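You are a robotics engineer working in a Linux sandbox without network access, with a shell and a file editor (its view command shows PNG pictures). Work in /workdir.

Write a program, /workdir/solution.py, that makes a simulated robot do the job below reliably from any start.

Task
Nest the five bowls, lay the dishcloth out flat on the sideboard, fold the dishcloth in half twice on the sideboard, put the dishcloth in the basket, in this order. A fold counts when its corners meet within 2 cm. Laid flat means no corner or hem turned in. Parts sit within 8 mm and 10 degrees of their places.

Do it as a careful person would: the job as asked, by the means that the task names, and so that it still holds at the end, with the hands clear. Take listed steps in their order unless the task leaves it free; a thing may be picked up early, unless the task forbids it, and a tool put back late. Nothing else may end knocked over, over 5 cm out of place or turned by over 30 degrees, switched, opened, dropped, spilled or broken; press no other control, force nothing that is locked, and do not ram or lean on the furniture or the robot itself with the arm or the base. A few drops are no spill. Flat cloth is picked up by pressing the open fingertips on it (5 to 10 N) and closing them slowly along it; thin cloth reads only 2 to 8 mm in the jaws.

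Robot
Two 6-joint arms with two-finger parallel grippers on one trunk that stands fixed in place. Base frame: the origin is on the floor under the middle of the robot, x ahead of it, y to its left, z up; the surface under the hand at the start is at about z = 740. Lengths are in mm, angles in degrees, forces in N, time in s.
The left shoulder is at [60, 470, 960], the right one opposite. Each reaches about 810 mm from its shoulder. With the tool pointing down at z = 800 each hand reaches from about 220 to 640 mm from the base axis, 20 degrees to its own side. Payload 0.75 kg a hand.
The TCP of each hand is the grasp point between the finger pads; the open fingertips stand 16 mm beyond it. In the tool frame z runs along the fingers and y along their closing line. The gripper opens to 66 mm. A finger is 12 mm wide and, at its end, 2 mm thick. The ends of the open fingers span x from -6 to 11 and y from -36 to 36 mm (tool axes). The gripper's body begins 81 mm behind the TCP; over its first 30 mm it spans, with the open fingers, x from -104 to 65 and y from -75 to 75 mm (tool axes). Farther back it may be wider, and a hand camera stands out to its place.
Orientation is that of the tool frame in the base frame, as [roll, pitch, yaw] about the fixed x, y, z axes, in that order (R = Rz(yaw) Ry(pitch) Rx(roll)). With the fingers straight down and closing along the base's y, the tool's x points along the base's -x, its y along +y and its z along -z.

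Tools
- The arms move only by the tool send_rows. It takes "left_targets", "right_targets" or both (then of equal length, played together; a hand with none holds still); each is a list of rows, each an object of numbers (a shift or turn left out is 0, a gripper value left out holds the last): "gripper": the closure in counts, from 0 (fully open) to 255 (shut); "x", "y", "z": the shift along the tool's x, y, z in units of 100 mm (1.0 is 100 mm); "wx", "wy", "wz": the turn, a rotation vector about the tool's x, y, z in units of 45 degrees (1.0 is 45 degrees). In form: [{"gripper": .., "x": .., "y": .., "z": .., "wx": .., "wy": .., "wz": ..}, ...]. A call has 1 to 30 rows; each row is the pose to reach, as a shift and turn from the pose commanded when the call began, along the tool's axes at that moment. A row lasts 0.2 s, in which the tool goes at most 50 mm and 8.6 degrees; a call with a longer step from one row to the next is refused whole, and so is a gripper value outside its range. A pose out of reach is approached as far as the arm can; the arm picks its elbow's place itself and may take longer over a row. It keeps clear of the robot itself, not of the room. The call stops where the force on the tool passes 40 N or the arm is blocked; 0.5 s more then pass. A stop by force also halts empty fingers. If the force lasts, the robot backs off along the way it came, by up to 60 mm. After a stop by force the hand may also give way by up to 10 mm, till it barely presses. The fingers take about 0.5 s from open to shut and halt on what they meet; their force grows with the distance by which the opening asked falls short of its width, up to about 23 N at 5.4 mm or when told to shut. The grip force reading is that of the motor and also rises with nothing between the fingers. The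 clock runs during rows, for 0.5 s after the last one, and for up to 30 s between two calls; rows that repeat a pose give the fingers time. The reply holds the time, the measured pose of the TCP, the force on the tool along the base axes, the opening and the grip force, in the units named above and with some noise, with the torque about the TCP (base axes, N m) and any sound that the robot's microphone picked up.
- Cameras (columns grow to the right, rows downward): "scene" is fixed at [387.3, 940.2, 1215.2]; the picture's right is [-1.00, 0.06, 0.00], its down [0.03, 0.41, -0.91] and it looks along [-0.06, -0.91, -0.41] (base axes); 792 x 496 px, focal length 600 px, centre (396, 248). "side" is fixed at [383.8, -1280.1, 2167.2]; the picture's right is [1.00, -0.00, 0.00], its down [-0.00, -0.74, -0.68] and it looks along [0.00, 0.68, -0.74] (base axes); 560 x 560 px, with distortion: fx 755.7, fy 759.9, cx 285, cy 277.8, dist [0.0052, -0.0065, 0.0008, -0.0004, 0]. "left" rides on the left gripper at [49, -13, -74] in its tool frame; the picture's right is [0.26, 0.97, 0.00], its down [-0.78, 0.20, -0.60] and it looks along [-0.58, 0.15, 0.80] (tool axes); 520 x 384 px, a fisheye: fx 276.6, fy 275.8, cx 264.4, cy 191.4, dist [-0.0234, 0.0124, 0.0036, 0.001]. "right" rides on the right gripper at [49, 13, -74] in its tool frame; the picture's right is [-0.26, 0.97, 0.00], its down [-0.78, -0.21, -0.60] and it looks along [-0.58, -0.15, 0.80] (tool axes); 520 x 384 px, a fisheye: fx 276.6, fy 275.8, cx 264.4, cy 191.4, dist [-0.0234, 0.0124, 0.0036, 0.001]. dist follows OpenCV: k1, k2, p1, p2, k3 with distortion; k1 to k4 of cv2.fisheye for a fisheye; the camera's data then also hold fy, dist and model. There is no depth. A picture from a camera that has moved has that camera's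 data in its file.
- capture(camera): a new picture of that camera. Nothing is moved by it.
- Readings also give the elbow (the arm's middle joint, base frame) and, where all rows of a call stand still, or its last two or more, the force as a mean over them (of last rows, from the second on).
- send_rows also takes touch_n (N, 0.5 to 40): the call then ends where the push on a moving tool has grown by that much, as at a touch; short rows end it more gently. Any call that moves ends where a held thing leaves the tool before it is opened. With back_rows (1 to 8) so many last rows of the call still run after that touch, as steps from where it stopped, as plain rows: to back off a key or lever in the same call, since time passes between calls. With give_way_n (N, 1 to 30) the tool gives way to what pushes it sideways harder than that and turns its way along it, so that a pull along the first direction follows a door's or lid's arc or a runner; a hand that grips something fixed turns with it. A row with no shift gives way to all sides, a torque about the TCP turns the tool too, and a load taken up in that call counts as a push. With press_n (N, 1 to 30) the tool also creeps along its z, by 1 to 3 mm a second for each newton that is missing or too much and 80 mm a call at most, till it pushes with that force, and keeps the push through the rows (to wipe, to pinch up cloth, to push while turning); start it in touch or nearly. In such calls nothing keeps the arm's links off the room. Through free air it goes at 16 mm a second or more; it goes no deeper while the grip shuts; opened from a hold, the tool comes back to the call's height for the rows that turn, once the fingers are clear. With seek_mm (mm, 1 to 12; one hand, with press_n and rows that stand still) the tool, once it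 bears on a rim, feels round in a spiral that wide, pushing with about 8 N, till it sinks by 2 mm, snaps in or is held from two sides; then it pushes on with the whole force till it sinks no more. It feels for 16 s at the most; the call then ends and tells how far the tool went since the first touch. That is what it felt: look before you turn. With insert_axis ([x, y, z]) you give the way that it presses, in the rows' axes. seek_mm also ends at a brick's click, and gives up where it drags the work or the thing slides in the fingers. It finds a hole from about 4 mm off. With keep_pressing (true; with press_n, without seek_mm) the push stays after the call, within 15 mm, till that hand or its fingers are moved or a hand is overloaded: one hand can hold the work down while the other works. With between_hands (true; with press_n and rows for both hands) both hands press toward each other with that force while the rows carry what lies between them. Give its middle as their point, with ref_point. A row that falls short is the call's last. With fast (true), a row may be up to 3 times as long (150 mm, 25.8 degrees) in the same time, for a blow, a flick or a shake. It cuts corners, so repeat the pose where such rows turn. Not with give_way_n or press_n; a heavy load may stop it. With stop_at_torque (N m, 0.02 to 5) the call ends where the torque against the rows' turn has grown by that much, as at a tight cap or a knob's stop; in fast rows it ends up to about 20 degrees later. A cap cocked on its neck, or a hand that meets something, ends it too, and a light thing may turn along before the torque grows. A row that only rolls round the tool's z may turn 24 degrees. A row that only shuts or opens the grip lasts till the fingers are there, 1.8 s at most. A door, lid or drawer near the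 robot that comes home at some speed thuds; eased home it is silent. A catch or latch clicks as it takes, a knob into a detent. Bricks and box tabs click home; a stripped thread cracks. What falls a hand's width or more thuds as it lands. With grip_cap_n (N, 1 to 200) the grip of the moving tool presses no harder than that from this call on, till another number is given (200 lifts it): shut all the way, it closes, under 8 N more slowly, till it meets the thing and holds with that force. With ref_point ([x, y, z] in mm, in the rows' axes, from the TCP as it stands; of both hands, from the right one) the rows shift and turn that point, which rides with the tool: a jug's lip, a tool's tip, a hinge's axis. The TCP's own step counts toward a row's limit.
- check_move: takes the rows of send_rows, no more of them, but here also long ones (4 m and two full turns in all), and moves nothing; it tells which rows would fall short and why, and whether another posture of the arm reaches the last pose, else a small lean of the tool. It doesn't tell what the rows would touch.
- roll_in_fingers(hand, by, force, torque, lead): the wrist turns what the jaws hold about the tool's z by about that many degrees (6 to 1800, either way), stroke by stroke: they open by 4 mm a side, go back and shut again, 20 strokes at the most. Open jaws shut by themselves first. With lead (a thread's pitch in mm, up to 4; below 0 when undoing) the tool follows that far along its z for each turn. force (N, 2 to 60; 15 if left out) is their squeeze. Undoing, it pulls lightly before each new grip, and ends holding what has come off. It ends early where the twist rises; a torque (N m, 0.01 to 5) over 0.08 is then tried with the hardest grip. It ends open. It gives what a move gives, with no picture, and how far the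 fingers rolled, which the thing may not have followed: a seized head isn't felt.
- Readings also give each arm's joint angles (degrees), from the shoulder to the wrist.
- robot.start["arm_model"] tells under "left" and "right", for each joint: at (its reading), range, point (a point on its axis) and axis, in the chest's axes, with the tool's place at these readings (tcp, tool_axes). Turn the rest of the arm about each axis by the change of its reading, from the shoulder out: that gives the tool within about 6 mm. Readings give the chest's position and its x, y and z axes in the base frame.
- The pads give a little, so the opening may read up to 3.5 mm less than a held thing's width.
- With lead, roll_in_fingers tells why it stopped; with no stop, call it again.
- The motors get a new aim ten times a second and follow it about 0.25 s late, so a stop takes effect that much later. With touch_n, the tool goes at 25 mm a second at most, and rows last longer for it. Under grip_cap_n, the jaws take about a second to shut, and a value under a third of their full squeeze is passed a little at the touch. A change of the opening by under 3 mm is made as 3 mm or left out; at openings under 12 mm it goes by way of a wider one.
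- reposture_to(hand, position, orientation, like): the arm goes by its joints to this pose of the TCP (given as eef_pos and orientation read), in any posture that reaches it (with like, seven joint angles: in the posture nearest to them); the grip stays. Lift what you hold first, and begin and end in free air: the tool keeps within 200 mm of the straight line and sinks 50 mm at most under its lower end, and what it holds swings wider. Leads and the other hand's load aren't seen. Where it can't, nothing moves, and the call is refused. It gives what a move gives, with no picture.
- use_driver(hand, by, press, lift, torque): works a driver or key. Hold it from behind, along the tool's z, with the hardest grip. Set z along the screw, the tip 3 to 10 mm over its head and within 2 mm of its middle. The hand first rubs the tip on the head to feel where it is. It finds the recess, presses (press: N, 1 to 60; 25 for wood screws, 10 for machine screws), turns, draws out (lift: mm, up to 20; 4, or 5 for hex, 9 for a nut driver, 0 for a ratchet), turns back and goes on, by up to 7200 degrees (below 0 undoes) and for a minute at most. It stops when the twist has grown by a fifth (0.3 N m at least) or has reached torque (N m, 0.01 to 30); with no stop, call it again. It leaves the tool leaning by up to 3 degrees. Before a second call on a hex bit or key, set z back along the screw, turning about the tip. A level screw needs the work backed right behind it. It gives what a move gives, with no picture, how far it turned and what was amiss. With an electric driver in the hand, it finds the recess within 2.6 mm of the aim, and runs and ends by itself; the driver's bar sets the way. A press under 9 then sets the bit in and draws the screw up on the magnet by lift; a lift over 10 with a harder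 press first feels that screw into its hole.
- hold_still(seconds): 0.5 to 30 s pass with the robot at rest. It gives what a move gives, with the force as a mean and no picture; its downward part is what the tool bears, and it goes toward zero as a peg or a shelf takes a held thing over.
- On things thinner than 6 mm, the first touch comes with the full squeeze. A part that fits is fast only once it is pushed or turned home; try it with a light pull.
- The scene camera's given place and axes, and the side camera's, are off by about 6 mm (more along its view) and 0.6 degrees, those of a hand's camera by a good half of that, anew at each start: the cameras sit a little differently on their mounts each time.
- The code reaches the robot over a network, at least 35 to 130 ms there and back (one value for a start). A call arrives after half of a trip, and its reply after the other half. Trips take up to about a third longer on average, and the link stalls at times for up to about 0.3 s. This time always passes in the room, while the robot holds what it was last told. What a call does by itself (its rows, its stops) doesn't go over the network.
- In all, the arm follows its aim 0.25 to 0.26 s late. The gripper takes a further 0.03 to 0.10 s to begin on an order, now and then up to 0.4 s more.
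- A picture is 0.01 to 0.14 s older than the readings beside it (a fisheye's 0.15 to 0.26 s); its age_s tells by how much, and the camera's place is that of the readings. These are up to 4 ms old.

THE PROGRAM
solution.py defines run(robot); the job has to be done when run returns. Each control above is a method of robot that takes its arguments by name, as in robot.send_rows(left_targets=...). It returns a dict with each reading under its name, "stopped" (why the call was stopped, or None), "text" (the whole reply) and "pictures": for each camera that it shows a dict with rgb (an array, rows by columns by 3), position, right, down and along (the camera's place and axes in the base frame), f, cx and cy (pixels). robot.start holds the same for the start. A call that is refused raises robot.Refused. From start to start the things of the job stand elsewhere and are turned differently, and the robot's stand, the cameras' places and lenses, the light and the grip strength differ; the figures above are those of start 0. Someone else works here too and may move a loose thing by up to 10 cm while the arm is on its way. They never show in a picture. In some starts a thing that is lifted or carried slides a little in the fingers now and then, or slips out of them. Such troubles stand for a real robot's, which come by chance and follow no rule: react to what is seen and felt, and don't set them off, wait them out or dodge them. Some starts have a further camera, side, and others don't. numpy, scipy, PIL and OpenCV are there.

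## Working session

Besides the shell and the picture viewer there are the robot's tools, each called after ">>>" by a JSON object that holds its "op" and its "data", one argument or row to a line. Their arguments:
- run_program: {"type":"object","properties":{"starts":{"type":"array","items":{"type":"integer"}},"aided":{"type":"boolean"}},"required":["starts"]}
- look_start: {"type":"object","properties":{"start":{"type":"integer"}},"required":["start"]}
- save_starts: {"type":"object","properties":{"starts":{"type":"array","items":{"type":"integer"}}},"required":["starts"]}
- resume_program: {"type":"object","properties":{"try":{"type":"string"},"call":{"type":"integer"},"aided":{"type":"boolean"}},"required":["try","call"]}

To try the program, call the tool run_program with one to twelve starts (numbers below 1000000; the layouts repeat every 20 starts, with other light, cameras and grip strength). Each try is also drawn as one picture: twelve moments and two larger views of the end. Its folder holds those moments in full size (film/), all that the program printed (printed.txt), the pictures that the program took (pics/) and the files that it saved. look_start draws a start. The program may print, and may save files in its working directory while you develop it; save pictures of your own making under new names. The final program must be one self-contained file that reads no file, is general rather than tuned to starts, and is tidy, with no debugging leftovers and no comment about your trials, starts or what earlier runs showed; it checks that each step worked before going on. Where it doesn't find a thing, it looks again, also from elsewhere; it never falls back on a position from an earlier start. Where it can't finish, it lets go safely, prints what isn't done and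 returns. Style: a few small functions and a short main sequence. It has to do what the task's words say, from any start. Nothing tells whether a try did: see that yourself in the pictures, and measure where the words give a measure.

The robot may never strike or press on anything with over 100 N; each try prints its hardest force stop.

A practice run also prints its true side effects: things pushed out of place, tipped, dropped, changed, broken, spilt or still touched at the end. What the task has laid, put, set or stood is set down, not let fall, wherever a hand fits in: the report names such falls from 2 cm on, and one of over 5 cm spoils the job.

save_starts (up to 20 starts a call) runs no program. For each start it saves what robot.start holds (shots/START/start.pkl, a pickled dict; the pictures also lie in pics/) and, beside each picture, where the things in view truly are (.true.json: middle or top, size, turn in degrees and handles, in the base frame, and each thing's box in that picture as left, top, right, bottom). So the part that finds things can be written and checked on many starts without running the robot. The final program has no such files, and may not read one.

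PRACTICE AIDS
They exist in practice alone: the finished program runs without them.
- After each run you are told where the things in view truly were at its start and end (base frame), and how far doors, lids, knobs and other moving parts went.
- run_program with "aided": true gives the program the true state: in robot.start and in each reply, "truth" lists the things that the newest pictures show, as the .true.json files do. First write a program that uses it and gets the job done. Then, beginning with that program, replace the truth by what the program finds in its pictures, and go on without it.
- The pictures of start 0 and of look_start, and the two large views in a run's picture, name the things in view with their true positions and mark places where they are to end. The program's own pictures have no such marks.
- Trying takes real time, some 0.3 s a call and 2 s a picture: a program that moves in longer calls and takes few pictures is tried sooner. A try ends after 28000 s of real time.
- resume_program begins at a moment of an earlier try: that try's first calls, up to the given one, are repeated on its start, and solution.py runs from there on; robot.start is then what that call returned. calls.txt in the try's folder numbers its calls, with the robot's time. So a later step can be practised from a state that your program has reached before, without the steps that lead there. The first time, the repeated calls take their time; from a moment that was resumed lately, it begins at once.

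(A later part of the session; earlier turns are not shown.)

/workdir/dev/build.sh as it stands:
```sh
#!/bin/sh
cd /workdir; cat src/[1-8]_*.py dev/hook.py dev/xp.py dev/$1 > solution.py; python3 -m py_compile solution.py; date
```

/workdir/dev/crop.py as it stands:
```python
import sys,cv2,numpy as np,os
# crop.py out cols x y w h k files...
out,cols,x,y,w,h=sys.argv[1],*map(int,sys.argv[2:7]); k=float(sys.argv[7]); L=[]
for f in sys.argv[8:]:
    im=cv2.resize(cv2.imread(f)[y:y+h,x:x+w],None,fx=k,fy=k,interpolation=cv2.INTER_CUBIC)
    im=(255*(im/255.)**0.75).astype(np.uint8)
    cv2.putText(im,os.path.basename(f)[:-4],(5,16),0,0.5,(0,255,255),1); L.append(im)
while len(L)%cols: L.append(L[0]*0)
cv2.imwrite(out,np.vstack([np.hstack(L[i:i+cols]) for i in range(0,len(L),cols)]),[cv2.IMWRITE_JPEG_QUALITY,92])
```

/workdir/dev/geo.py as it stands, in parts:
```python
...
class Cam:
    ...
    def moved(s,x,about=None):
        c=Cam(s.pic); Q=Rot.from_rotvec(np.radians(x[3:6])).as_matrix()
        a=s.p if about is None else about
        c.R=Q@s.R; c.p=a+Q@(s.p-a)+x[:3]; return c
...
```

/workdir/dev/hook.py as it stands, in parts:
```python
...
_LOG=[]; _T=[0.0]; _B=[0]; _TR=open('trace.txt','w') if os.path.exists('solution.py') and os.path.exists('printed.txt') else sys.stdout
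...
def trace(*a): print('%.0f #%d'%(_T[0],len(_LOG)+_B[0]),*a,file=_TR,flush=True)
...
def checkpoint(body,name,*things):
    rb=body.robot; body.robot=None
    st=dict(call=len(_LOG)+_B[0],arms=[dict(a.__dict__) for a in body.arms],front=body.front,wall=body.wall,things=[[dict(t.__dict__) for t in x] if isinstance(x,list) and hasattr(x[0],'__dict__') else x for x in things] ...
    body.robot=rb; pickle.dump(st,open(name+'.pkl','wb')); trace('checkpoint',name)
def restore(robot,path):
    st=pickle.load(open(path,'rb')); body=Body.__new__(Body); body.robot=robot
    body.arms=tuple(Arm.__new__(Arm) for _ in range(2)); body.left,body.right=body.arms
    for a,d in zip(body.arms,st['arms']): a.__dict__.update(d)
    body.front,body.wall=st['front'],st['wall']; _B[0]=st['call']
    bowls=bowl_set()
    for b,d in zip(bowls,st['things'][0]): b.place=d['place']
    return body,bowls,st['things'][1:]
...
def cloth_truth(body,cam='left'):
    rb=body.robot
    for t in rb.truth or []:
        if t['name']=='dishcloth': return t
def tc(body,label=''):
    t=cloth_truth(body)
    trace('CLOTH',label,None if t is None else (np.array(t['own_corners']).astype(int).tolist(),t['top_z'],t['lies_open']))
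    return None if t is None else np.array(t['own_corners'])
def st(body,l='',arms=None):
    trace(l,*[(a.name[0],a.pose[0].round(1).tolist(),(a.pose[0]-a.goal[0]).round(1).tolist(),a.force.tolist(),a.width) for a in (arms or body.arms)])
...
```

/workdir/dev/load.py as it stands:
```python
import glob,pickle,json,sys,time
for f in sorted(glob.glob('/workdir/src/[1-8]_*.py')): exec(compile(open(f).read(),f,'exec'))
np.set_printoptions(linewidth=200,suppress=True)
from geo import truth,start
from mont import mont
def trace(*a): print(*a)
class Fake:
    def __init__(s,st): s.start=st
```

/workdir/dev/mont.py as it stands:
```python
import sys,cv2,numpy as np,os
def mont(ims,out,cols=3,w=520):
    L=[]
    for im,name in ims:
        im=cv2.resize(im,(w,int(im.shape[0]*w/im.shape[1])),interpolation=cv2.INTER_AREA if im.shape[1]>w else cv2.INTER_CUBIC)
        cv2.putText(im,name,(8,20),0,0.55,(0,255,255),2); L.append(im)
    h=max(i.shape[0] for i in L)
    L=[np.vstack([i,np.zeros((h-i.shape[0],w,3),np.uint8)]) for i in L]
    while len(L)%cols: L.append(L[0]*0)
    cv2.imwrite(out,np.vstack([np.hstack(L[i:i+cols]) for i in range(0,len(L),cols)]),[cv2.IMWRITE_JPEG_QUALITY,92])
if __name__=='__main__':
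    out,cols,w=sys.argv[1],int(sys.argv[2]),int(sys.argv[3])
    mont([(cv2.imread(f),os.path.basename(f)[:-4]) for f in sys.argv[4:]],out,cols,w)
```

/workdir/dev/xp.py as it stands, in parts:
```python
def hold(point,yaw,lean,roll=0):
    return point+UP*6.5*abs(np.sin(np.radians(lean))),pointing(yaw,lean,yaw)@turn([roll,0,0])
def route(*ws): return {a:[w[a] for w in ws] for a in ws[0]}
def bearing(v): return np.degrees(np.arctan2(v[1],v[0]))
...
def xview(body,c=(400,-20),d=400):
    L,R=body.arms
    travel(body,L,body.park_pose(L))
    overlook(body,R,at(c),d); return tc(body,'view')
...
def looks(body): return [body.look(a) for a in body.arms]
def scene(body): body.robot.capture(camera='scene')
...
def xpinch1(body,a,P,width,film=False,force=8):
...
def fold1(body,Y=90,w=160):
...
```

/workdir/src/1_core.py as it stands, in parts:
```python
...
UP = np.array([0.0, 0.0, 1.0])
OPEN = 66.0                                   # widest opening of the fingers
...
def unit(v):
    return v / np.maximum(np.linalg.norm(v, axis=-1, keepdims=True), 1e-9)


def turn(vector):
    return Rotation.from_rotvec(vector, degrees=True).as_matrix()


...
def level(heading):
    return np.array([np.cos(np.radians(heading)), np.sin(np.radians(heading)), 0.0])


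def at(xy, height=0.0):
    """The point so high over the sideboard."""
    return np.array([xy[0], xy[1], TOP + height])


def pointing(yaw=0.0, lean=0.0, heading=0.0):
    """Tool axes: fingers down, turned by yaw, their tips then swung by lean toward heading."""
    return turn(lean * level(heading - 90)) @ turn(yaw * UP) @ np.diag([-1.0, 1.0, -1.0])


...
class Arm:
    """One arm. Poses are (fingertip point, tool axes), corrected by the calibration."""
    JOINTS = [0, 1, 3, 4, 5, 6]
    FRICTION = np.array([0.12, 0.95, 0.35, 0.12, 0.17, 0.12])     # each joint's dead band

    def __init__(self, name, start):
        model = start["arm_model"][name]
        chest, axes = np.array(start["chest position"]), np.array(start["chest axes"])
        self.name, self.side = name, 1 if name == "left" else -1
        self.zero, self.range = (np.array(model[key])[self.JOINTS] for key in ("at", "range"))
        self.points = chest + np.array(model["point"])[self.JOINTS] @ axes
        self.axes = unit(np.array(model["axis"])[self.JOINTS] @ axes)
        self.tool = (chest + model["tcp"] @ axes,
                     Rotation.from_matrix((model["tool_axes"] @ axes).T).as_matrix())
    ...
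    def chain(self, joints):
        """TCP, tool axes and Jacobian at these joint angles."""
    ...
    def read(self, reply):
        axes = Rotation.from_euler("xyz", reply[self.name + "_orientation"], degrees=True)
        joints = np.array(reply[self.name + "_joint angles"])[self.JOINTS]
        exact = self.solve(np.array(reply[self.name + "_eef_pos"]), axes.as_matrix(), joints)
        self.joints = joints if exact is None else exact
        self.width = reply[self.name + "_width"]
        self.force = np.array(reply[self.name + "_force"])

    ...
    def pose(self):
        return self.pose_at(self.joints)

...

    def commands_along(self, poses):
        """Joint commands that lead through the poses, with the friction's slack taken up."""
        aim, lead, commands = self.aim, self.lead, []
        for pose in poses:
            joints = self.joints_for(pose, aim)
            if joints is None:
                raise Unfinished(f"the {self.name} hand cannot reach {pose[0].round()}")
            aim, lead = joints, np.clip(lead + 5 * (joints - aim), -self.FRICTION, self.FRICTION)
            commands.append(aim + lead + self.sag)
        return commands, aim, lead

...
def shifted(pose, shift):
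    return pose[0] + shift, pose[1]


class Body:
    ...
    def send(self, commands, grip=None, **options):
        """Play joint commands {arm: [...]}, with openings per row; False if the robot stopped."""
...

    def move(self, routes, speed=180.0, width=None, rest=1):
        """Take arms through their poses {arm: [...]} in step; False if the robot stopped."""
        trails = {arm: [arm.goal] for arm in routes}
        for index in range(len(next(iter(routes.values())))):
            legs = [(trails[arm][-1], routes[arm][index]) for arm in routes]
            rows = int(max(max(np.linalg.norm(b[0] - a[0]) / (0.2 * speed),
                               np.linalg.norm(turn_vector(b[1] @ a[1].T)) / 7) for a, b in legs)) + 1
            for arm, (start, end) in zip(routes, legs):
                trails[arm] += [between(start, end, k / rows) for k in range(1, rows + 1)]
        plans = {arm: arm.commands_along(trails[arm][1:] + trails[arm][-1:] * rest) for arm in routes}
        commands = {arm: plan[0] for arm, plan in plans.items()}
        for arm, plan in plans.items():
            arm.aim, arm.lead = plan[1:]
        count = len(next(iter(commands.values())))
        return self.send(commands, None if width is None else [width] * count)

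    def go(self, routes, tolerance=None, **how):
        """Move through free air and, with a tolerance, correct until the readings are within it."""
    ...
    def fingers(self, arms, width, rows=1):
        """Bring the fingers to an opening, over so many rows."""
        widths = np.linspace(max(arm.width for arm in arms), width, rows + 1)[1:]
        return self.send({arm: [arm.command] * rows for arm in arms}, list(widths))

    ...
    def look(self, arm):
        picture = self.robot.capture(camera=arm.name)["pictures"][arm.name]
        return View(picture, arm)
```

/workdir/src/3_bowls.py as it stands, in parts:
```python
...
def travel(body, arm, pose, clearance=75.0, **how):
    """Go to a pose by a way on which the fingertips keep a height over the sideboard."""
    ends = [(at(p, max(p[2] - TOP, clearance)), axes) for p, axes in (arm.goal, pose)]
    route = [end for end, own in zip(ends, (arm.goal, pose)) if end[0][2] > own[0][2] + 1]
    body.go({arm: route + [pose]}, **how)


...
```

View /workdir/v/a.png

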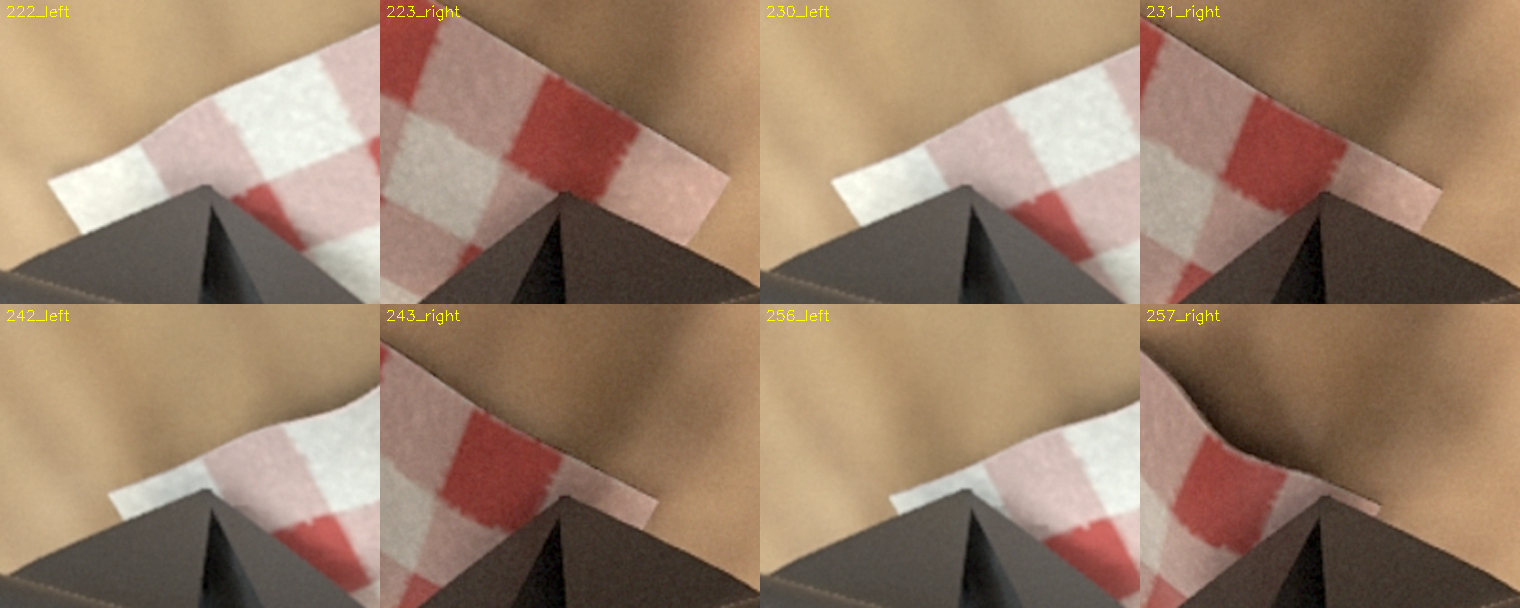

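```bash
cd /workdir; cat > dev/m13.py <<'EOF'
def main(robot):
    body,bowls,_=restore(robot,'/workdir/runs/020_start18/moved.pkl')
    L,R=arms=body.arms
    travel(body,R,(at((350,-200),150),pointing(70)))
    travel(body,L,(at((350,200),150),pointing(0)))
    body.look(R)
    for a,i in ((L,0),(R,1)):
        T=tc(body); P=hold(at(T[i])-level(135*a.side)*26,-45*a.side,0)
        xpinch1(body,a,P,42); body.look(a)
        body.go({a:[shifted(P,60*UP+[15,-15*a.side,0])]},speed=50,rest=3); body.look(a); tc(body,'up'); st(body,'up',[a]); scene(body)
        body.go({a:[shifted(P,8*UP)]},speed=50,rest=3); tc(body,'down')
        body.fingers([a],42); body.go({a:[shifted(P,50*UP)]},speed=50,rest=2,width=OPEN); body.look(a); tc(body,'released')
EOF
sh dev/build.sh m13.py
```

```text
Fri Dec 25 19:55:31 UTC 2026
```

>>> {"op": "resume_program", "data": {
  "try": "020_start18",
  "call": 170,
  "aided": true
}}

```text
start 18: the program ran to its end; ended at 322 s after 35 calls; force stops 0; side effects: none; picture: runs/025_start18/film.png
truly, at the start (base frame, mm): blue prep bowl middle [361.0, 168.0, 765.0], turned -100.0 degrees; green prep bowl middle [542.0, 362.0, 763.0], turned -95.0 degrees; yellow prep bowl middle [396.0, 384.0, 761.0], turned -90.0 degrees; orange prep bowl middle [585.0, 124.0, 759.0], turned -90.0 degrees; red prep bowl middle [557.0, 233.0, 757.0], turned -62.0 degrees; dishcloth middle [417.0, -27.0, 753.0], its own corners [[337.0, 77.0, 741.0], [332.0, -116.0, 741.0], [520.0, -131.0, 751.0], [513.0, 61.0, 741.0]], 40% lying open; sideboard top [448.0, -30.0, 740.0], turned 90.0 degrees; cloth basket top [440.0, -355.0, 744.0], turned -90.0 degrees; basket middle [440.0, -355.0, 762.0], turned -90.0 degrees
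truly, at the end (base frame, mm): blue prep bowl middle [364.0, 366.0, 765.0], turned -102.0 degrees; green prep bowl middle [364.0, 368.0, 767.0], turned -92.0 degrees; yellow prep bowl middle [362.0, 369.0, 769.0], turned -91.0 degrees; orange prep bowl middle [360.0, 367.0, 771.0], turned -167.0 degrees; red prep bowl middle [361.0, 366.0, 773.0], turned -60.0 degrees; dishcloth middle [421.0, 10.0, 742.0], its own corners [[282.0, 195.0, 748.0], [282.0, -152.0, 741.0], [541.0, -174.0, 742.0], [557.0, 182.0, 741.0]], 99% lying open; sideboard top [448.0, -30.0, 740.0], turned 90.0 degrees; cloth basket top [440.0, -355.0, 744.0], turned -90.0 degrees; basket middle [440.0, -355.0, 762.0], turned -90.0 degrees
```

```bash
cd /workdir && cat runs/025_start18/trace.txt | cut -c1-220; python3 dev/crop.py v/a.png 3 100 0 320 220 1.6 $(ls runs/025_start18/pics/*.png | grep -v scene | tail -6)
```

```text
276 #173 CLOTH  ([[291, 198, 741], [289, -161, 741], [562, -166, 747], [566, 183, 741]], 749.0, 1.0)
284 #178 touch ('l', [309.3, 179.4, 742.9], [-0.1, -0.2, 2.9], [-0.9, 2.1, 11.2], 42.0)
284 #178 M [0.11 0.2  0.09]
291 #179 shut ('l', [309.5, 178.3, 742.8], [0.1, -1.3, 2.8], [-3.2, 2.2, 10.7], 2.8)
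291 #179 CLOTH shut ([[293, 198, 751], [283, -150, 741], [558, -166, 747], [553, 190, 741]], 758.0, 0.96)
294 #182 CLOTH up ([[308, 184, 805], [283, -150, 741], [558, -166, 747], [553, 190, 741]], 808.0, 0.94)
294 #182 up ('l', [324.0, 165.1, 799.0], [-0.4, 0.5, -1.0], [-1.7, 0.3, -5.2], 2.6)
297 #184 CLOTH down ([[294, 199, 754], [283, -150, 741], [558, -166, 747], [553, 190, 741]], 757.0, 0.97)
300 #187 CLOTH released ([[294, 199, 752], [283, -150, 741], [558, -166, 747], [553, 190, 741]], 756.0, 0.97)
300 #187 CLOTH  ([[294, 199, 752], [283, -150, 741], [558, -166, 747], [553, 190, 741]], 756.0, 0.97)
311 #196 touch ('r', [303.7, -130.2, 743.3], [2.3, 1.5, 6.3], [-2.9, -2.7, 10.3], 42.0)
311 #196 M [-0.01  0.27  0.01]
314 #197 shut ('r', [304.2, -129.0, 743.1], [2.8, 2.6, 6.1], [-2.7, -1.0, 11.7], 0.0)
314 #197 CLOTH shut ([[281, 195, 747], [280, -148, 741], [540, -174, 741], [557, 182, 741]], 757.0, 0.97)
317 #200 CLOTH up ([[282, 195, 748], [282, -152, 741], [541, -174, 742], [557, 182, 741]], 754.0, 0.99)
317 #200 up ('r', [319.0, -116.7, 799.7], [2.6, -0.1, -0.3], [-0.5, 0.1, -4.5], 0.0)
319 #202 CLOTH down ([[282, 195, 748], [282, -152, 741], [541, -174, 742], [557, 182, 741]], 754.0, 0.99)
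322 #205 CLOTH released ([[282, 195, 748], [282, -152, 741], [541, -174, 742], [557, 182, 741]], 754.0, 0.99)
```

View /workdir/v/a.png

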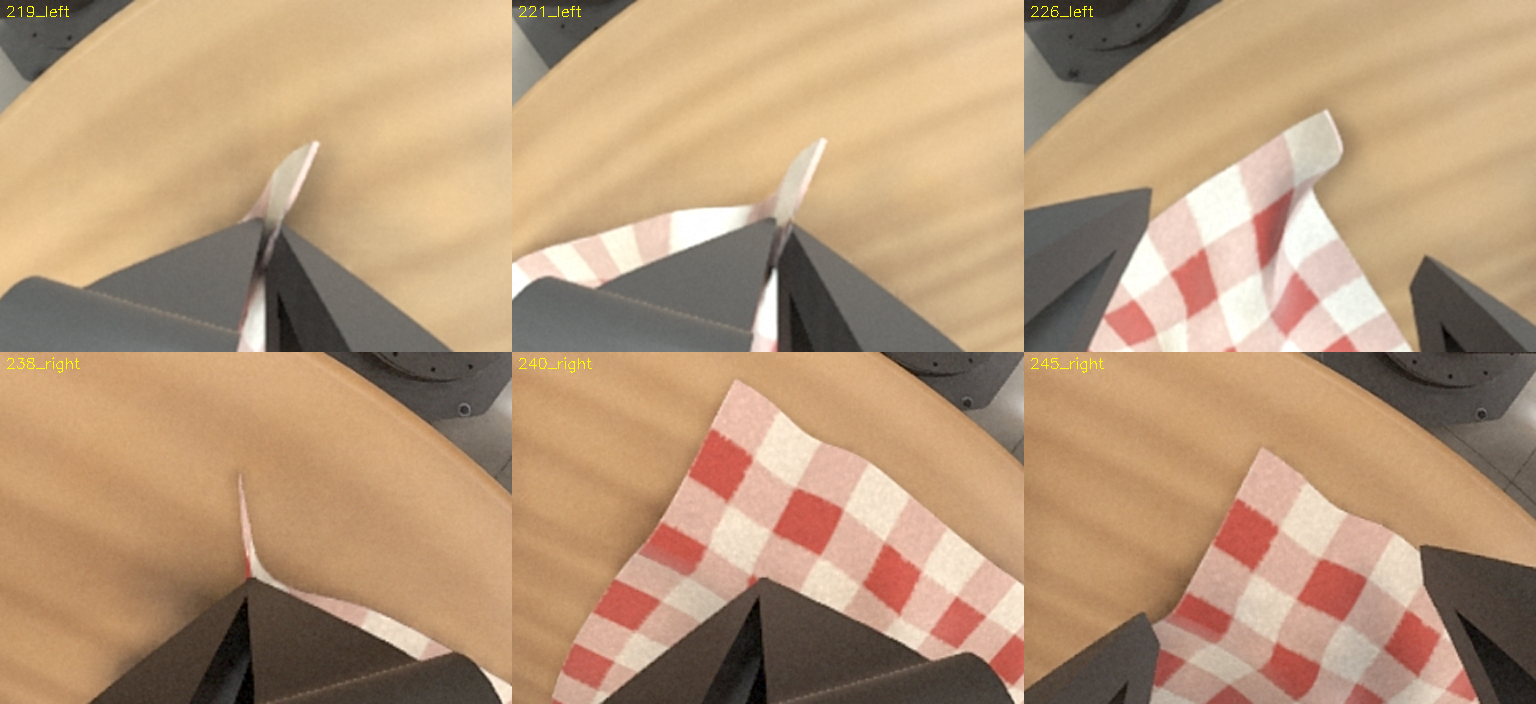

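```bash
cd /workdir; cat >> dev/xp.py <<'EOF'
def fold2_carry(body,Y=0,x0=345):
    L,R=arms=body.arms
    c0=(L.goal[0]+R.goal[0])/2; a0=bearing(R.goal[0]-L.goal[0]); w=np.linalg.norm((R.goal[0]-L.goal[0])[:2])/2
    yl,yr=[np.degrees(np.arctan2(-a.goal[1][0,1],a.goal[1][1,1])) for a in arms]; trace('w',w,a0,yl,yr)
    def turned(f,h):
        c=c0[:2]+f*(np.array([x0,Y])-c0[:2]); ang=a0+f*(-90-a0); d=w*level(ang)[:2]
        return {L:(at(c-d,h),pointing(-45+ang,30,-45-30*f)),R:(at(c+d,h),pointing(YR+ang,30,110-35*f))}
    body.go(route(turned(0,60),turned(0.1,200),turned(0.4,330),turned(0.7,370),turned(1,370)),speed=90,rest=8); T=tc(body,'hang'); st(body,'hang'); scene(body)
    F=[Y,0]
    def both(x,h,lean=30):
        spin=turn(F[1]*UP)
        return {a:(at((x0,F[0]),h)+spin@np.array([x-x0,a.side*w,0]),pointing(F[1]+(-135 if a is L else YR-90),lean,-75*a.side)) for a in arms}
    body.go(route(both(x0,330),both(x0+75,290)),speed=70); tc(body,'touch'); scene(body)
    body.go(route(both(x0+220,175),both(x0+200,165)),speed=70); T=tc(body,'apex'); looks(body); scene(body); st(body)
    goal=(T[0]+T[3])/2+STACK; off=goal-both(x0,0)[R][0]; off[2]=0; trace('off',off.round(1))
    way=[both(x0+115,140),both(x0+55,98),both(x0+18,50,27),both(x0,16,25)]
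    body.go(route(*[{a:shifted(p[a],off) for a in arms} for p in way[:3]]),speed=60); T=tc(body,'low'); scene(body)
    goal=(T[0]+T[3])/2+STACK; off=goal-both(x0,0)[R][0]; off[2]=0; trace('off',off.round(1))
    body.go({a:[shifted(way[3][a],off)] for a in arms},speed=40,tolerance=1.5); tc(body,'laid'); st(body,'laid'); looks(body)
    body.fingers(arms,26)
    body.go({a:[shifted(a.goal,np.array([0,a.side*10,70]))] for a in arms},speed=60); T=tc(body,'released'); scene(body)
    xview(body,(430,0),300)
EOF
cat > dev/m14.py <<'EOF'
YR=35; STACK=np.array([13,13,0])
def main(robot):
    body,bowls,_=restore(robot,'/workdir/runs/023_start18/fold1.pkl')
    L,R=arms=body.arms
    body.look(R); T=tc(body); trace(cloth_truth(body)['corners'])
    tip=np.array([max(T[1][0],T[2][0]-4),min(T[1][1],T[2][1]),0])
    P=hold(at(tip)-level(-45)*17,45,15)
    xpinch1(body,R,P,42); body.look(R)
    body.go({R:[shifted(P,12*UP),(P[0]+[0,0,20],pointing(YR,30,110))]},speed=50); T=tc(body,'R up'); C=np.array(cloth_truth(body)['corners']); trace(C)
    c=C[np.argmin(C[:,0]+C[:,1])]
    P=hold(at(c)-level(-135)*16,-45,30)
    xpinch1(body,L,P,46); looks(body)
    fold2_carry(body)
EOF
sh dev/build.sh m14.py
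```

```text
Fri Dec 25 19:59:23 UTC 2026
```

>>> {"op": "resume_program", "data": {
  "try": "023_start18",
  "call": 221,
  "aided": true
}}

```text
start 18: the program ran to its end; ended at 429 s after 49 calls; force stops 0; side effects: none; picture: runs/026_start18/film.png
truly, at the start (base frame, mm): blue prep bowl middle [361.0, 168.0, 765.0], turned -100.0 degrees; green prep bowl middle [542.0, 362.0, 763.0], turned -95.0 degrees; yellow prep bowl middle [396.0, 384.0, 761.0], turned -90.0 degrees; orange prep bowl middle [585.0, 124.0, 759.0], turned -90.0 degrees; red prep bowl middle [557.0, 233.0, 757.0], turned -62.0 degrees; dishcloth middle [417.0, -27.0, 753.0], its own corners [[337.0, 77.0, 741.0], [332.0, -116.0, 741.0], [520.0, -131.0, 751.0], [513.0, 61.0, 741.0]], 40% lying open; sideboard top [448.0, -30.0, 740.0], turned 90.0 degrees; cloth basket top [440.0, -355.0, 744.0], turned -90.0 degrees; basket middle [440.0, -355.0, 762.0], turned -90.0 degrees
truly, at the end (base frame, mm): blue prep bowl middle [364.0, 366.0, 765.0], turned -102.0 degrees; green prep bowl middle [364.0, 368.0, 767.0], turned -92.0 degrees; yellow prep bowl middle [362.0, 369.0, 769.0], turned -91.0 degrees; orange prep bowl middle [360.0, 367.0, 771.0], turned -167.0 degrees; red prep bowl middle [361.0, 366.0, 773.0], turned -60.0 degrees; dishcloth middle [473.0, 86.0, 751.0], its own corners [[365.0, 27.0, 746.0], [494.0, 126.0, 741.0], [386.0, 21.0, 751.0], [407.0, 11.0, 753.0]], 29% lying open; sideboard top [448.0, -30.0, 740.0], turned 90.0 degrees; cloth basket top [440.0, -355.0, 744.0], turned -90.0 degrees; basket middle [440.0, -355.0, 762.0], turned -90.0 degrees
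```

```bash
cd /workdir && cat runs/026_start18/trace.txt | cut -c1-220; ls runs/026_start18/pics/*.png | wc -l; python3 dev/mont.py v/a.png 4 400 $(ls runs/026_start18/pics/*.png | tail -13)
```

```text
0 #222 CLOTH  ([[441, 311, 741], [459, -48, 741], [471, -44, 754], [427, 296, 743]], 759.0, 0.52)
0 #222 [[305.0, 293.0, 741.0], [337.0, -62.0, 744.0], [471.0, -44.0, 754.0], [441.0, 311.0, 741.0]]
361 #228 touch ('r', [456.9, -31.9, 745.7], [1.9, 4.1, 7.0], [0.5, -0.3, 9.5], 41.6)
361 #228 M [-0.24  0.23  0.07]
368 #229 shut ('r', [454.4, -28.8, 746.0], [-0.6, 7.1, 7.3], [-5.5, -4.3, 7.7], 1.7)
368 #229 CLOTH shut ([[440, 292, 741], [472, -47, 741], [469, -22, 768], [428, 276, 743]], 768.0, 0.5)
370 #231 CLOTH R up ([[440, 292, 741], [473, -59, 741], [478, -35, 778], [428, 276, 743]], 778.0, 0.51)
370 #231 [[305. 265. 741.]
 [354. -82. 743.]
 [473. -59. 741.]
 [440. 292. 741.]]
386 #242 touch ('l', [369.0, -75.0, 747.9], [3.7, -4.3, 10.7], [-4.4, 8.5, 8.9], 45.8)
386 #242 M [-0.26  0.19  0.03]
389 #243 shut ('l', [375.3, -73.5, 748.1], [10.0, -2.9, 10.9], [-1.4, 8.3, 8.7], 2.4)
389 #243 CLOTH shut ([[440, 277, 741], [462, -73, 741], [479, -36, 776], [426, 262, 743]], 776.0, 0.49)
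389 #245 w 48.0754683344126 21.15333948907825 -45.00114190419117 37.19236180543636
398 #247 CLOTH hang ([[360, 39, 767], [311, 81, 1000], [355, -77, 1114], [373, 22, 790]], 1123.0, 0.11)
398 #247 hang ('l', [341.7, 45.2, 1111.3], [-3.3, -2.9, 1.3], [4.8, -11.3, 2.7], 2.3) ('r', [343.1, -44.5, 1108.7], [-1.9, 3.6, -1.3], [6.2, 11.6, 4.3], 1.7)
401 #249 CLOTH touch ([[363, 39, 741], [379, 84, 922], [429, -75, 1035], [375, 26, 741]], 1044.0, 0.14)
405 #251 CLOTH apex ([[359, 39, 745], [522, 75, 783], [553, -77, 900], [396, 16, 753]], 910.0, 0.31)
405 #254  ('l', [541.5, 43.5, 900.0], [-3.5, -4.6, -5.0], [12.6, -12.3, -0.8], 2.3) ('r', [542.4, -44.3, 896.7], [-2.6, 3.7, -8.3], [13.5, 11.4, 0.4], 1.7)
405 #254 off [45.5 88.6  0. ]
411 #255 CLOTH low ([[365, 30, 746], [498, 125, 741], [416, 13, 795], [407, 11, 753]], 804.0, 0.28)
411 #256 off [54.  81.6  0. ]
418 #262 CLOTH laid ([[365, 26, 744], [494, 125, 741], [409, 5, 765], [407, 11, 753]], 777.0, 0.28)
418 #262 laid ('l', [398.1, 128.6, 757.4], [-0.9, -1.1, 1.4], [2.0, -16.2, -3.5], 2.4) ('r', [397.5, 35.8, 758.7], [-1.5, 2.3, 2.7], [-2.9, 4.6, 0.7], 1.8)
421 #266 CLOTH released ([[365, 27, 746], [494, 126, 741], [386, 21, 751], [407, 11, 753]], 776.0, 0.29)
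429 #270 CLOTH view ([[365, 27, 746], [494, 126, 741], [386, 21, 751], [407, 11, 753]], 776.0, 0.29)
15
```

View /workdir/v/a.png

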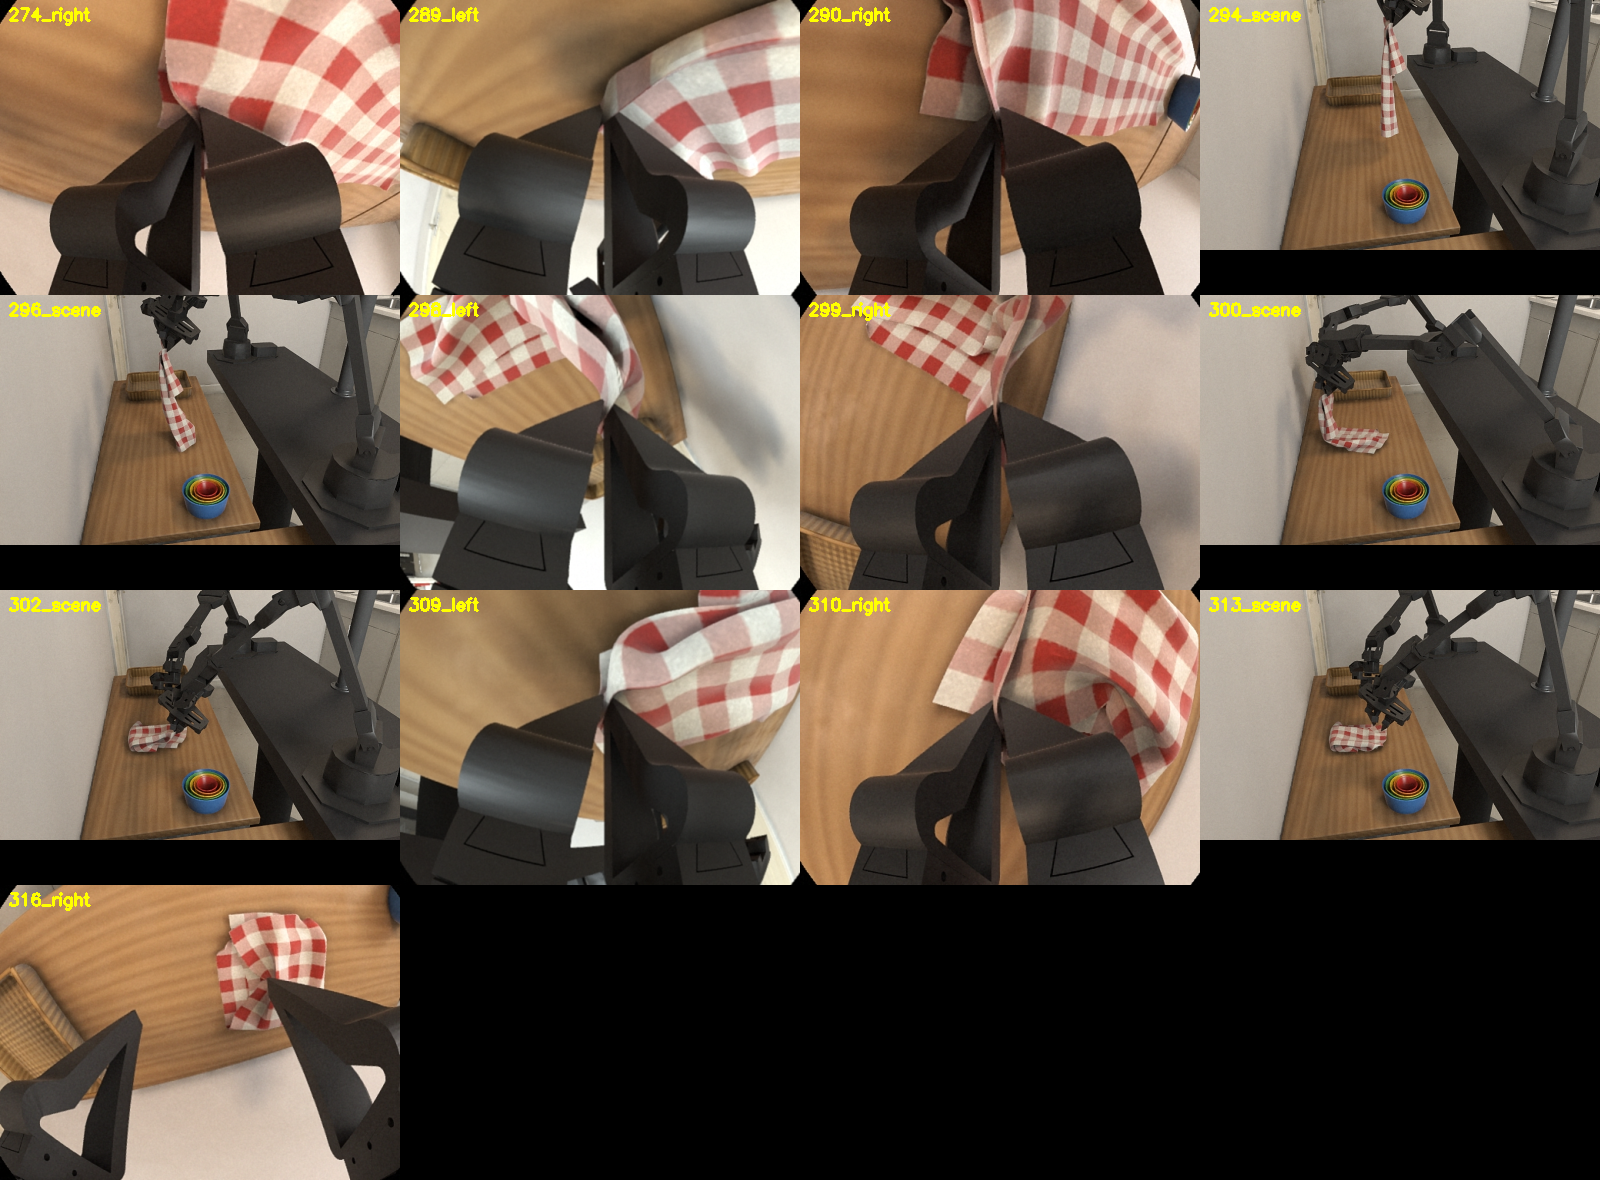

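```bash
cd /workdir
cut -c1-200 runs/015_start18/trace.txt; grep -n "def main" -A22 runs/015_start18/solution.py
```

```text
0 #161 CLOTH  ([[291, 198, 741], [289, -161, 741], [562, -166, 747], [566, 183, 741]], 749.0, 1.0)
271 #169 touch ('l', [428.8, 168.6, 743.9], [0.5, -1.9, 8.8], [-5.1, 4.7, 13.1], 62.3) ('r', [425.2, -141.6, 744.6], [-0.5, 1.9, 6.5], [-4.5, -4.9, 10.2], 62.0)
279 #172 shut ('l', [431.6, 166.7, 743.8], [3.3, -3.9, 8.7], [-5.3, 2.7, 11.7], 1.9) ('r', [425.8, -138.6, 744.5], [0.1, 4.9, 6.4], [-1.3, -2.5, 10.4], 6.5)
279 #174 CLOTH shut ([[335, 204, 742], [321, -156, 741], [553, -160, 741], [538, 196, 741]], 766.0, 0.85)
282 #175 CLOTH up ([[359, 198, 744], [367, -161, 741], [519, -158, 741], [506, 195, 741]], 835.0, 0.59)
287 #178 CLOTH hang ([[519, 189, 804], [501, -169, 800], [518, -162, 767], [537, 186, 809]], 921.0, 0.15)
289 #182 CLOTH touch ([[471, 190, 761], [454, -168, 752], [499, -164, 741], [496, 187, 765]], 876.0, 0.21)
293 #186 CLOTH laid ([[416, 188, 741], [408, -171, 741], [447, -171, 741], [430, 184, 741]], 768.0, 0.55)
295 #189 CLOTH open ([[416, 187, 741], [408, -171, 741], [447, -171, 741], [431, 184, 741]], 767.0, 0.57)
297 #193 CLOTH up ([[416, 188, 741], [408, -171, 741], [447, -171, 741], [431, 184, 741]], 769.0, 0.57)
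305 #196 CLOTH view ([[416, 188, 741], [408, -171, 741], [447, -171, 741], [431, 184, 741]], 769.0, 0.57)
305 #196 checkpoint fold1
305 #196 CLOTH  ([[416, 188, 741], [408, -171, 741], [447, -171, 741], [431, 184, 741]], 769.0, 0.57)
323 #209 touch ('r', [363.2, 11.6, 744.9], [3.7, 4.8, 15.8], [-4.4, -6.3, 10.1], 62.2)
330 #211 shut ('r', [365.7, 12.6, 744.3], [6.2, 5.9, 15.1], [-1.5, -6.0, 7.5], 0.0)
330 #212 CLOTH shut ([[421, 216, 741], [405, -138, 741], [444, -139, 741], [435, 213, 741]], 769.0, 0.55)
336 #215 CLOTH up ([[422, 216, 741], [407, -141, 741], [445, -141, 741], [436, 212, 741]], 769.0, 0.56)
340 #217 CLOTH hang ([[422, 216, 741], [407, -141, 741], [445, -141, 741], [436, 212, 741]], 769.0, 0.56)
342 #220 CLOTH touch ([[422, 216, 741], [407, -141, 741], [445, -141, 741], [436, 212, 741]], 769.0, 0.56)
346 #222 CLOTH laid ([[422, 216, 741], [407, -141, 741], [445, -141, 741], [436, 212, 741]], 769.0, 0.56)
347 #224 CLOTH open ([[422, 216, 741], [407, -141, 741], [445, -141, 741], [436, 212, 741]], 769.0, 0.56)
350 #227 CLOTH up ([[422, 216, 741], [407, -141, 741], [445, -141, 741], [436, 212, 741]], 769.0, 0.56)
355 #230 CLOTH view ([[422, 216, 741], [407, -141, 741], [445, -141, 741], [436, 212, 741]], 769.0, 0.56)
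355 #230 checkpoint fold2
908:def main(robot):
909-    body,bowls,_=restore(robot,'/workdir/runs/012_start18/flat.pkl')
910-    body.look(body.right)
911-    xfold1(body); checkpoint(body,'fold1',bowls)
912-    xfold2(body); checkpoint(body,'fold2',bowls)
```

```bash
cd /workdir/dev && cat > k1.py <<'EOF'
from load import *
rows={'left':[],'right':[]}
for run in ('024_start18','025_start18','026_start18','023_start18','022_start18'):
    C=pickle.load(open(f'/workdir/runs/{run}/cmd.pkl','rb'))
    for n,name,cmd,aim,q,F,M,J in C:
        Jv=J[:3]*180/np.pi/1000; Jw=J[3:]/3
        tau=Jv.T@F+Jw.T@M
        rows[name].append(np.r_[q-cmd,tau,F[2]])
for name,r in rows.items():
    r=np.array(r); print(name,len(r))
    for j in range(6):
        A=np.c_[r[:,6+j],np.ones(len(r))]; x=np.linalg.lstsq(A,r[:,j],rcond=None)[0]
        print(j,'deg/Nm',x.round(3),'res',np.std(A@x-r[:,j]).round(3),'tau sd',r[:,6+j].std().round(2))
EOF
python3 k1.py
```

```text
left 105
0 deg/Nm [0.336 0.02 ] res 0.169 tau sd 0.95
1 deg/Nm [0.387 1.256] res 0.645 tau sd 2.55
2 deg/Nm [0.218 0.14 ] res 0.228 tau sd 1.58
3 deg/Nm [ 0.538 -0.044] res 0.431 tau sd 0.23
4 deg/Nm [0.157 0.188] res 0.319 tau sd 0.95
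5 deg/Nm [1.42  0.014] res 0.499 tau sd 0.04
right 123
0 deg/Nm [0.326 0.013] res 0.132 tau sd 0.56
1 deg/Nm [0.494 1.239] res 0.797 tau sd 2.14
2 deg/Nm [0.189 0.304] res 0.246 tau sd 1.45
3 deg/Nm [ 0.659 -0.052] res 0.193 tau sd 0.18
4 deg/Nm [0.095 0.088] res 0.362 tau sd 1.04
5 deg/Nm [0.757 0.082] res 0.302 tau sd 0.04
```

```bash
cd /workdir && python3 - <<'EOF'
import re
s=open('src/1_core.py').read()
s=s.replace('''    FRICTION = np.array([0.12, 0.95, 0.35, 0.12, 0.17, 0.12])     # each joint's dead band
''','''    FRICTION = np.array([0.12, 0.95, 0.35, 0.12, 0.17, 0.12])     # each joint's dead band
    GIVE = np.array([0.33, 0.36, 0.2, 0.5, 0.15, 0.8])            # its yield, degrees per N m
''')
s=s.replace('''    def commands_along(self, poses):
        """Joint commands that lead through the poses, with the friction's slack taken up."""''','''    def commands_along(self, poses, press):
        """Joint commands that lead through the poses, bearing down with a force, slack taken up."""''')
s=s.replace('''            commands.append(aim + lead + self.sag)
''','''            torque = -press * np.degrees(self.chain(aim)[2][2]) / 1000 if press else 0.0
            commands.append(aim + lead + self.sag + self.GIVE * torque)
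''')
s=s.replace("def move(self, routes, speed=180.0, width=None, rest=1):","def move(self, routes, speed=180.0, width=None, rest=1, press=0.0):")
s=s.replace("        plans = {arm: arm.commands_along(trails[arm][1:] + trails[arm][-1:] * rest) for arm in routes}\n","        plans = {arm: arm.commands_along(trail[1:] + trail[-1:] * rest, press)\n                 for arm, trail in trails.items()}\n")
open('src/1_core.py','w').write(s)
EOF
cat >> dev/xp.py <<'EOF'
def roll_of(axes): return np.degrees(np.arcsin(axes[2,1]))
def bear(body,a,P,force=12,width=None):
    travel(body,a,shifted(P,50*UP),clearance=50,width=width)
    body.go({a:[shifted(P,14*UP)]},speed=80,tolerance=1.2)
    body.go({a:[shifted(P,3*UP)]},speed=40,rest=0)
    goal=shifted(P,2*UP); body.go({a:[goal]},press=force/2,rest=0); 
    for k in range(4):
        body.go({a:[goal]},press=force,rest=1)
        e=roll_of(a.pose[1])-roll_of(P[1]); M=np.array(_LOG[-1][2][a.name+'_moment'])@a.pose[1]
        trace('bear',a.name[0],(a.pose[0]-P[0]).round(1),a.force,'roll',e.round(2),'M',M.round(2))
        if abs(e)<0.3: break
        goal=goal[0],turn(-e*unit(np.cross(goal[1][:,1],UP)))@goal[1]
def squeeze(body,a):
    ws=list(np.arange(a.width-7,12,-7))+[0]; body.send({a:[a.command]*len(ws)},ws); st(body,'shut',[a])
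def mid1(body,Y=0,W=40):
    L,R=arms=body.arms
    travel(body,R,(at((400,-200),150),pointing(0))); travel(body,L,(at((400,200),150),pointing(0)))
    for a,i,j in ((R,1,2),(L,0,3)):
        body.look(a); T=tc(body); m=(T[i]+T[j])/2; b=bearing(T[j]-T[i])
        P=hold(at(m)-13*level(b+90*a.side),b-90*a.side,12)
        bear(body,a,P,12,W); body.look(a); squeeze(body,a); T=tc(body,'shut'); trace('dist',[np.linalg.norm(T[k]-a.pose[0]).round() for k in (i,j)]); looks(body)
        body.go({a:[shifted(P,8*UP)]},speed=50)
    w=np.linalg.norm((L.goal[0]-R.goal[0])[:2])/2; x0=(L.goal[0][0]+R.goal[0][0])/2; trace('w',w)
    def both(x,h,pitch=0):
        return {a:(at((x,Y+a.side*w),h),turn([0,-pitch,0])@pointing(-90*a.side,20,-90*a.side)) for a in arms}
    body.go(route(both(x0,90),both(x0-30,150),both(310,150)),speed=80,rest=5); tc(body,'hang'); scene(body)
    body.go(route(both(320,135),both(360,100),both(425,35,-15),both(460,16,-30)),speed=70); tc(body,'laid'); st(body); scene(body)
    body.fingers(arms,26)
    body.go({a:[shifted(a.goal,np.array([15,0,50]))] for a in arms},speed=60); T=tc(body,'released'); trace(cloth_truth(body)['corners'])
EOF
cat > dev/m12.py <<'EOF'
def main(robot):
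    body,bowls,_=restore(robot,'/workdir/runs/020_start18/moved.pkl')
    mid1(body)
    xview(body,(390,0),330)
    checkpoint(body,'fold1',bowls)
EOF
sh dev/build.sh m12.py
```

```text
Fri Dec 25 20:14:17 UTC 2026
```

>>> {"op": "resume_program", "data": {
  "try": "020_start18",
  "call": 170,
  "aided": true
}}

```text
start 18: the program ran to its end; ended at 331 s after 37 calls; force stops 0; side effects: none; picture: runs/027_start18/film.png
truly, at the start (base frame, mm): blue prep bowl middle [361.0, 168.0, 765.0], turned -100.0 degrees; green prep bowl middle [542.0, 362.0, 763.0], turned -95.0 degrees; yellow prep bowl middle [396.0, 384.0, 761.0], turned -90.0 degrees; orange prep bowl middle [585.0, 124.0, 759.0], turned -90.0 degrees; red prep bowl middle [557.0, 233.0, 757.0], turned -62.0 degrees; dishcloth middle [417.0, -27.0, 753.0], its own corners [[337.0, 77.0, 741.0], [332.0, -116.0, 741.0], [520.0, -131.0, 751.0], [513.0, 61.0, 741.0]], 40% lying open; sideboard top [448.0, -30.0, 740.0], turned 90.0 degrees; cloth basket top [440.0, -355.0, 744.0], turned -90.0 degrees; basket middle [440.0, -355.0, 762.0], turned -90.0 degrees
truly, at the end (base frame, mm): blue prep bowl middle [364.0, 366.0, 765.0], turned -102.0 degrees; green prep bowl middle [364.0, 368.0, 767.0], turned -92.0 degrees; yellow prep bowl middle [362.0, 369.0, 769.0], turned -91.0 degrees; orange prep bowl middle [360.0, 367.0, 771.0], turned -167.0 degrees; red prep bowl middle [361.0, 366.0, 773.0], turned -60.0 degrees; dishcloth middle [407.0, -2.0, 745.0], its own corners [[342.0, 189.0, 743.0], [346.0, -171.0, 742.0], [358.0, -180.0, 741.0], [371.0, 174.0, 741.0]], 52% lying open; sideboard top [448.0, -30.0, 740.0], turned 90.0 degrees; cloth basket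 top [440.0, -355.0, 744.0], turned -90.0 degrees; basket middle [440.0, -355.0, 762.0], turned -90.0 degrees
```

```bash
cd /workdir && cat runs/027_start18/trace.txt | cut -c1-220; python3 dev/mont.py v/a.png 4 400 $(ls runs/027_start18/pics/*.png | tail -11)
```

```text
278 #173 CLOTH  ([[291, 198, 741], [289, -161, 741], [562, -166, 747], [566, 183, 741]], 749.0, 1.0)
287 #179 bear r [-1.3  1.   3.4] [-4.3 -5.7 23.6] roll 0.13 M [ 0.22  0.18 -0.03]
295 #181 shut ('r', [424.3, -148.3, 744.8], [-1.5, 2.2, 1.4], [-2.5, -3.0, 23.4], 2.5)
295 #181 CLOTH shut ([[288, 183, 741], [321, -177, 741], [533, -181, 741], [566, 173, 741]], 757.0, 0.94)
295 #181 dist [np.float64(107.0), np.float64(114.0)]
296 #185 CLOTH  ([[288, 183, 741], [315, -177, 741], [532, -182, 741], [566, 173, 741]], 758.0, 0.95)
307 #193 bear l [0.6 0.3 2.5] [ 0.7 -0.1 17.1] roll 0.15 M [-0.13  0.03  0.05]
310 #195 shut ('l', [426.3, 165.2, 743.6], [-0.3, 0.1, 0.2], [-1.2, 0.7, 20.1], 2.2)
310 #195 CLOTH shut ([[308, 194, 742], [308, -167, 741], [532, -176, 741], [541, 179, 741]], 758.0, 0.87)
310 #195 dist [np.float64(122.0), np.float64(116.0)]
311 #198 w 157.75582002010867
316 #199 CLOTH hang ([[296, 190, 774], [287, -167, 781], [305, -177, 778], [312, 159, 775]], 908.0, 0.17)
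321 #201 CLOTH laid ([[342, 190, 743], [346, -170, 742], [357, -180, 741], [372, 174, 741]], 770.0, 0.5)
321 #201  ('l', [459.7, 158.3, 757.0], [-0.3, 0.6, 1.0], [-10.9, 5.3, 1.8], 2.2) ('r', [459.9, -157.1, 755.6], [-0.1, 0.7, -0.4], [-10.1, -3.9, 2.9], 2.3)
324 #204 CLOTH released ([[342, 189, 743], [346, -171, 742], [358, -180, 741], [371, 174, 741]], 767.0, 0.52)
324 #204 [[346.0, -171.0, 742.0], [457.0, -181.0, 741.0], [476.0, 172.0, 756.0], [342.0, 189.0, 743.0]]
331 #207 CLOTH view ([[342, 189, 743], [346, -171, 742], [358, -180, 741], [371, 174, 741]], 767.0, 0.52)
331 #207 checkpoint fold1
```

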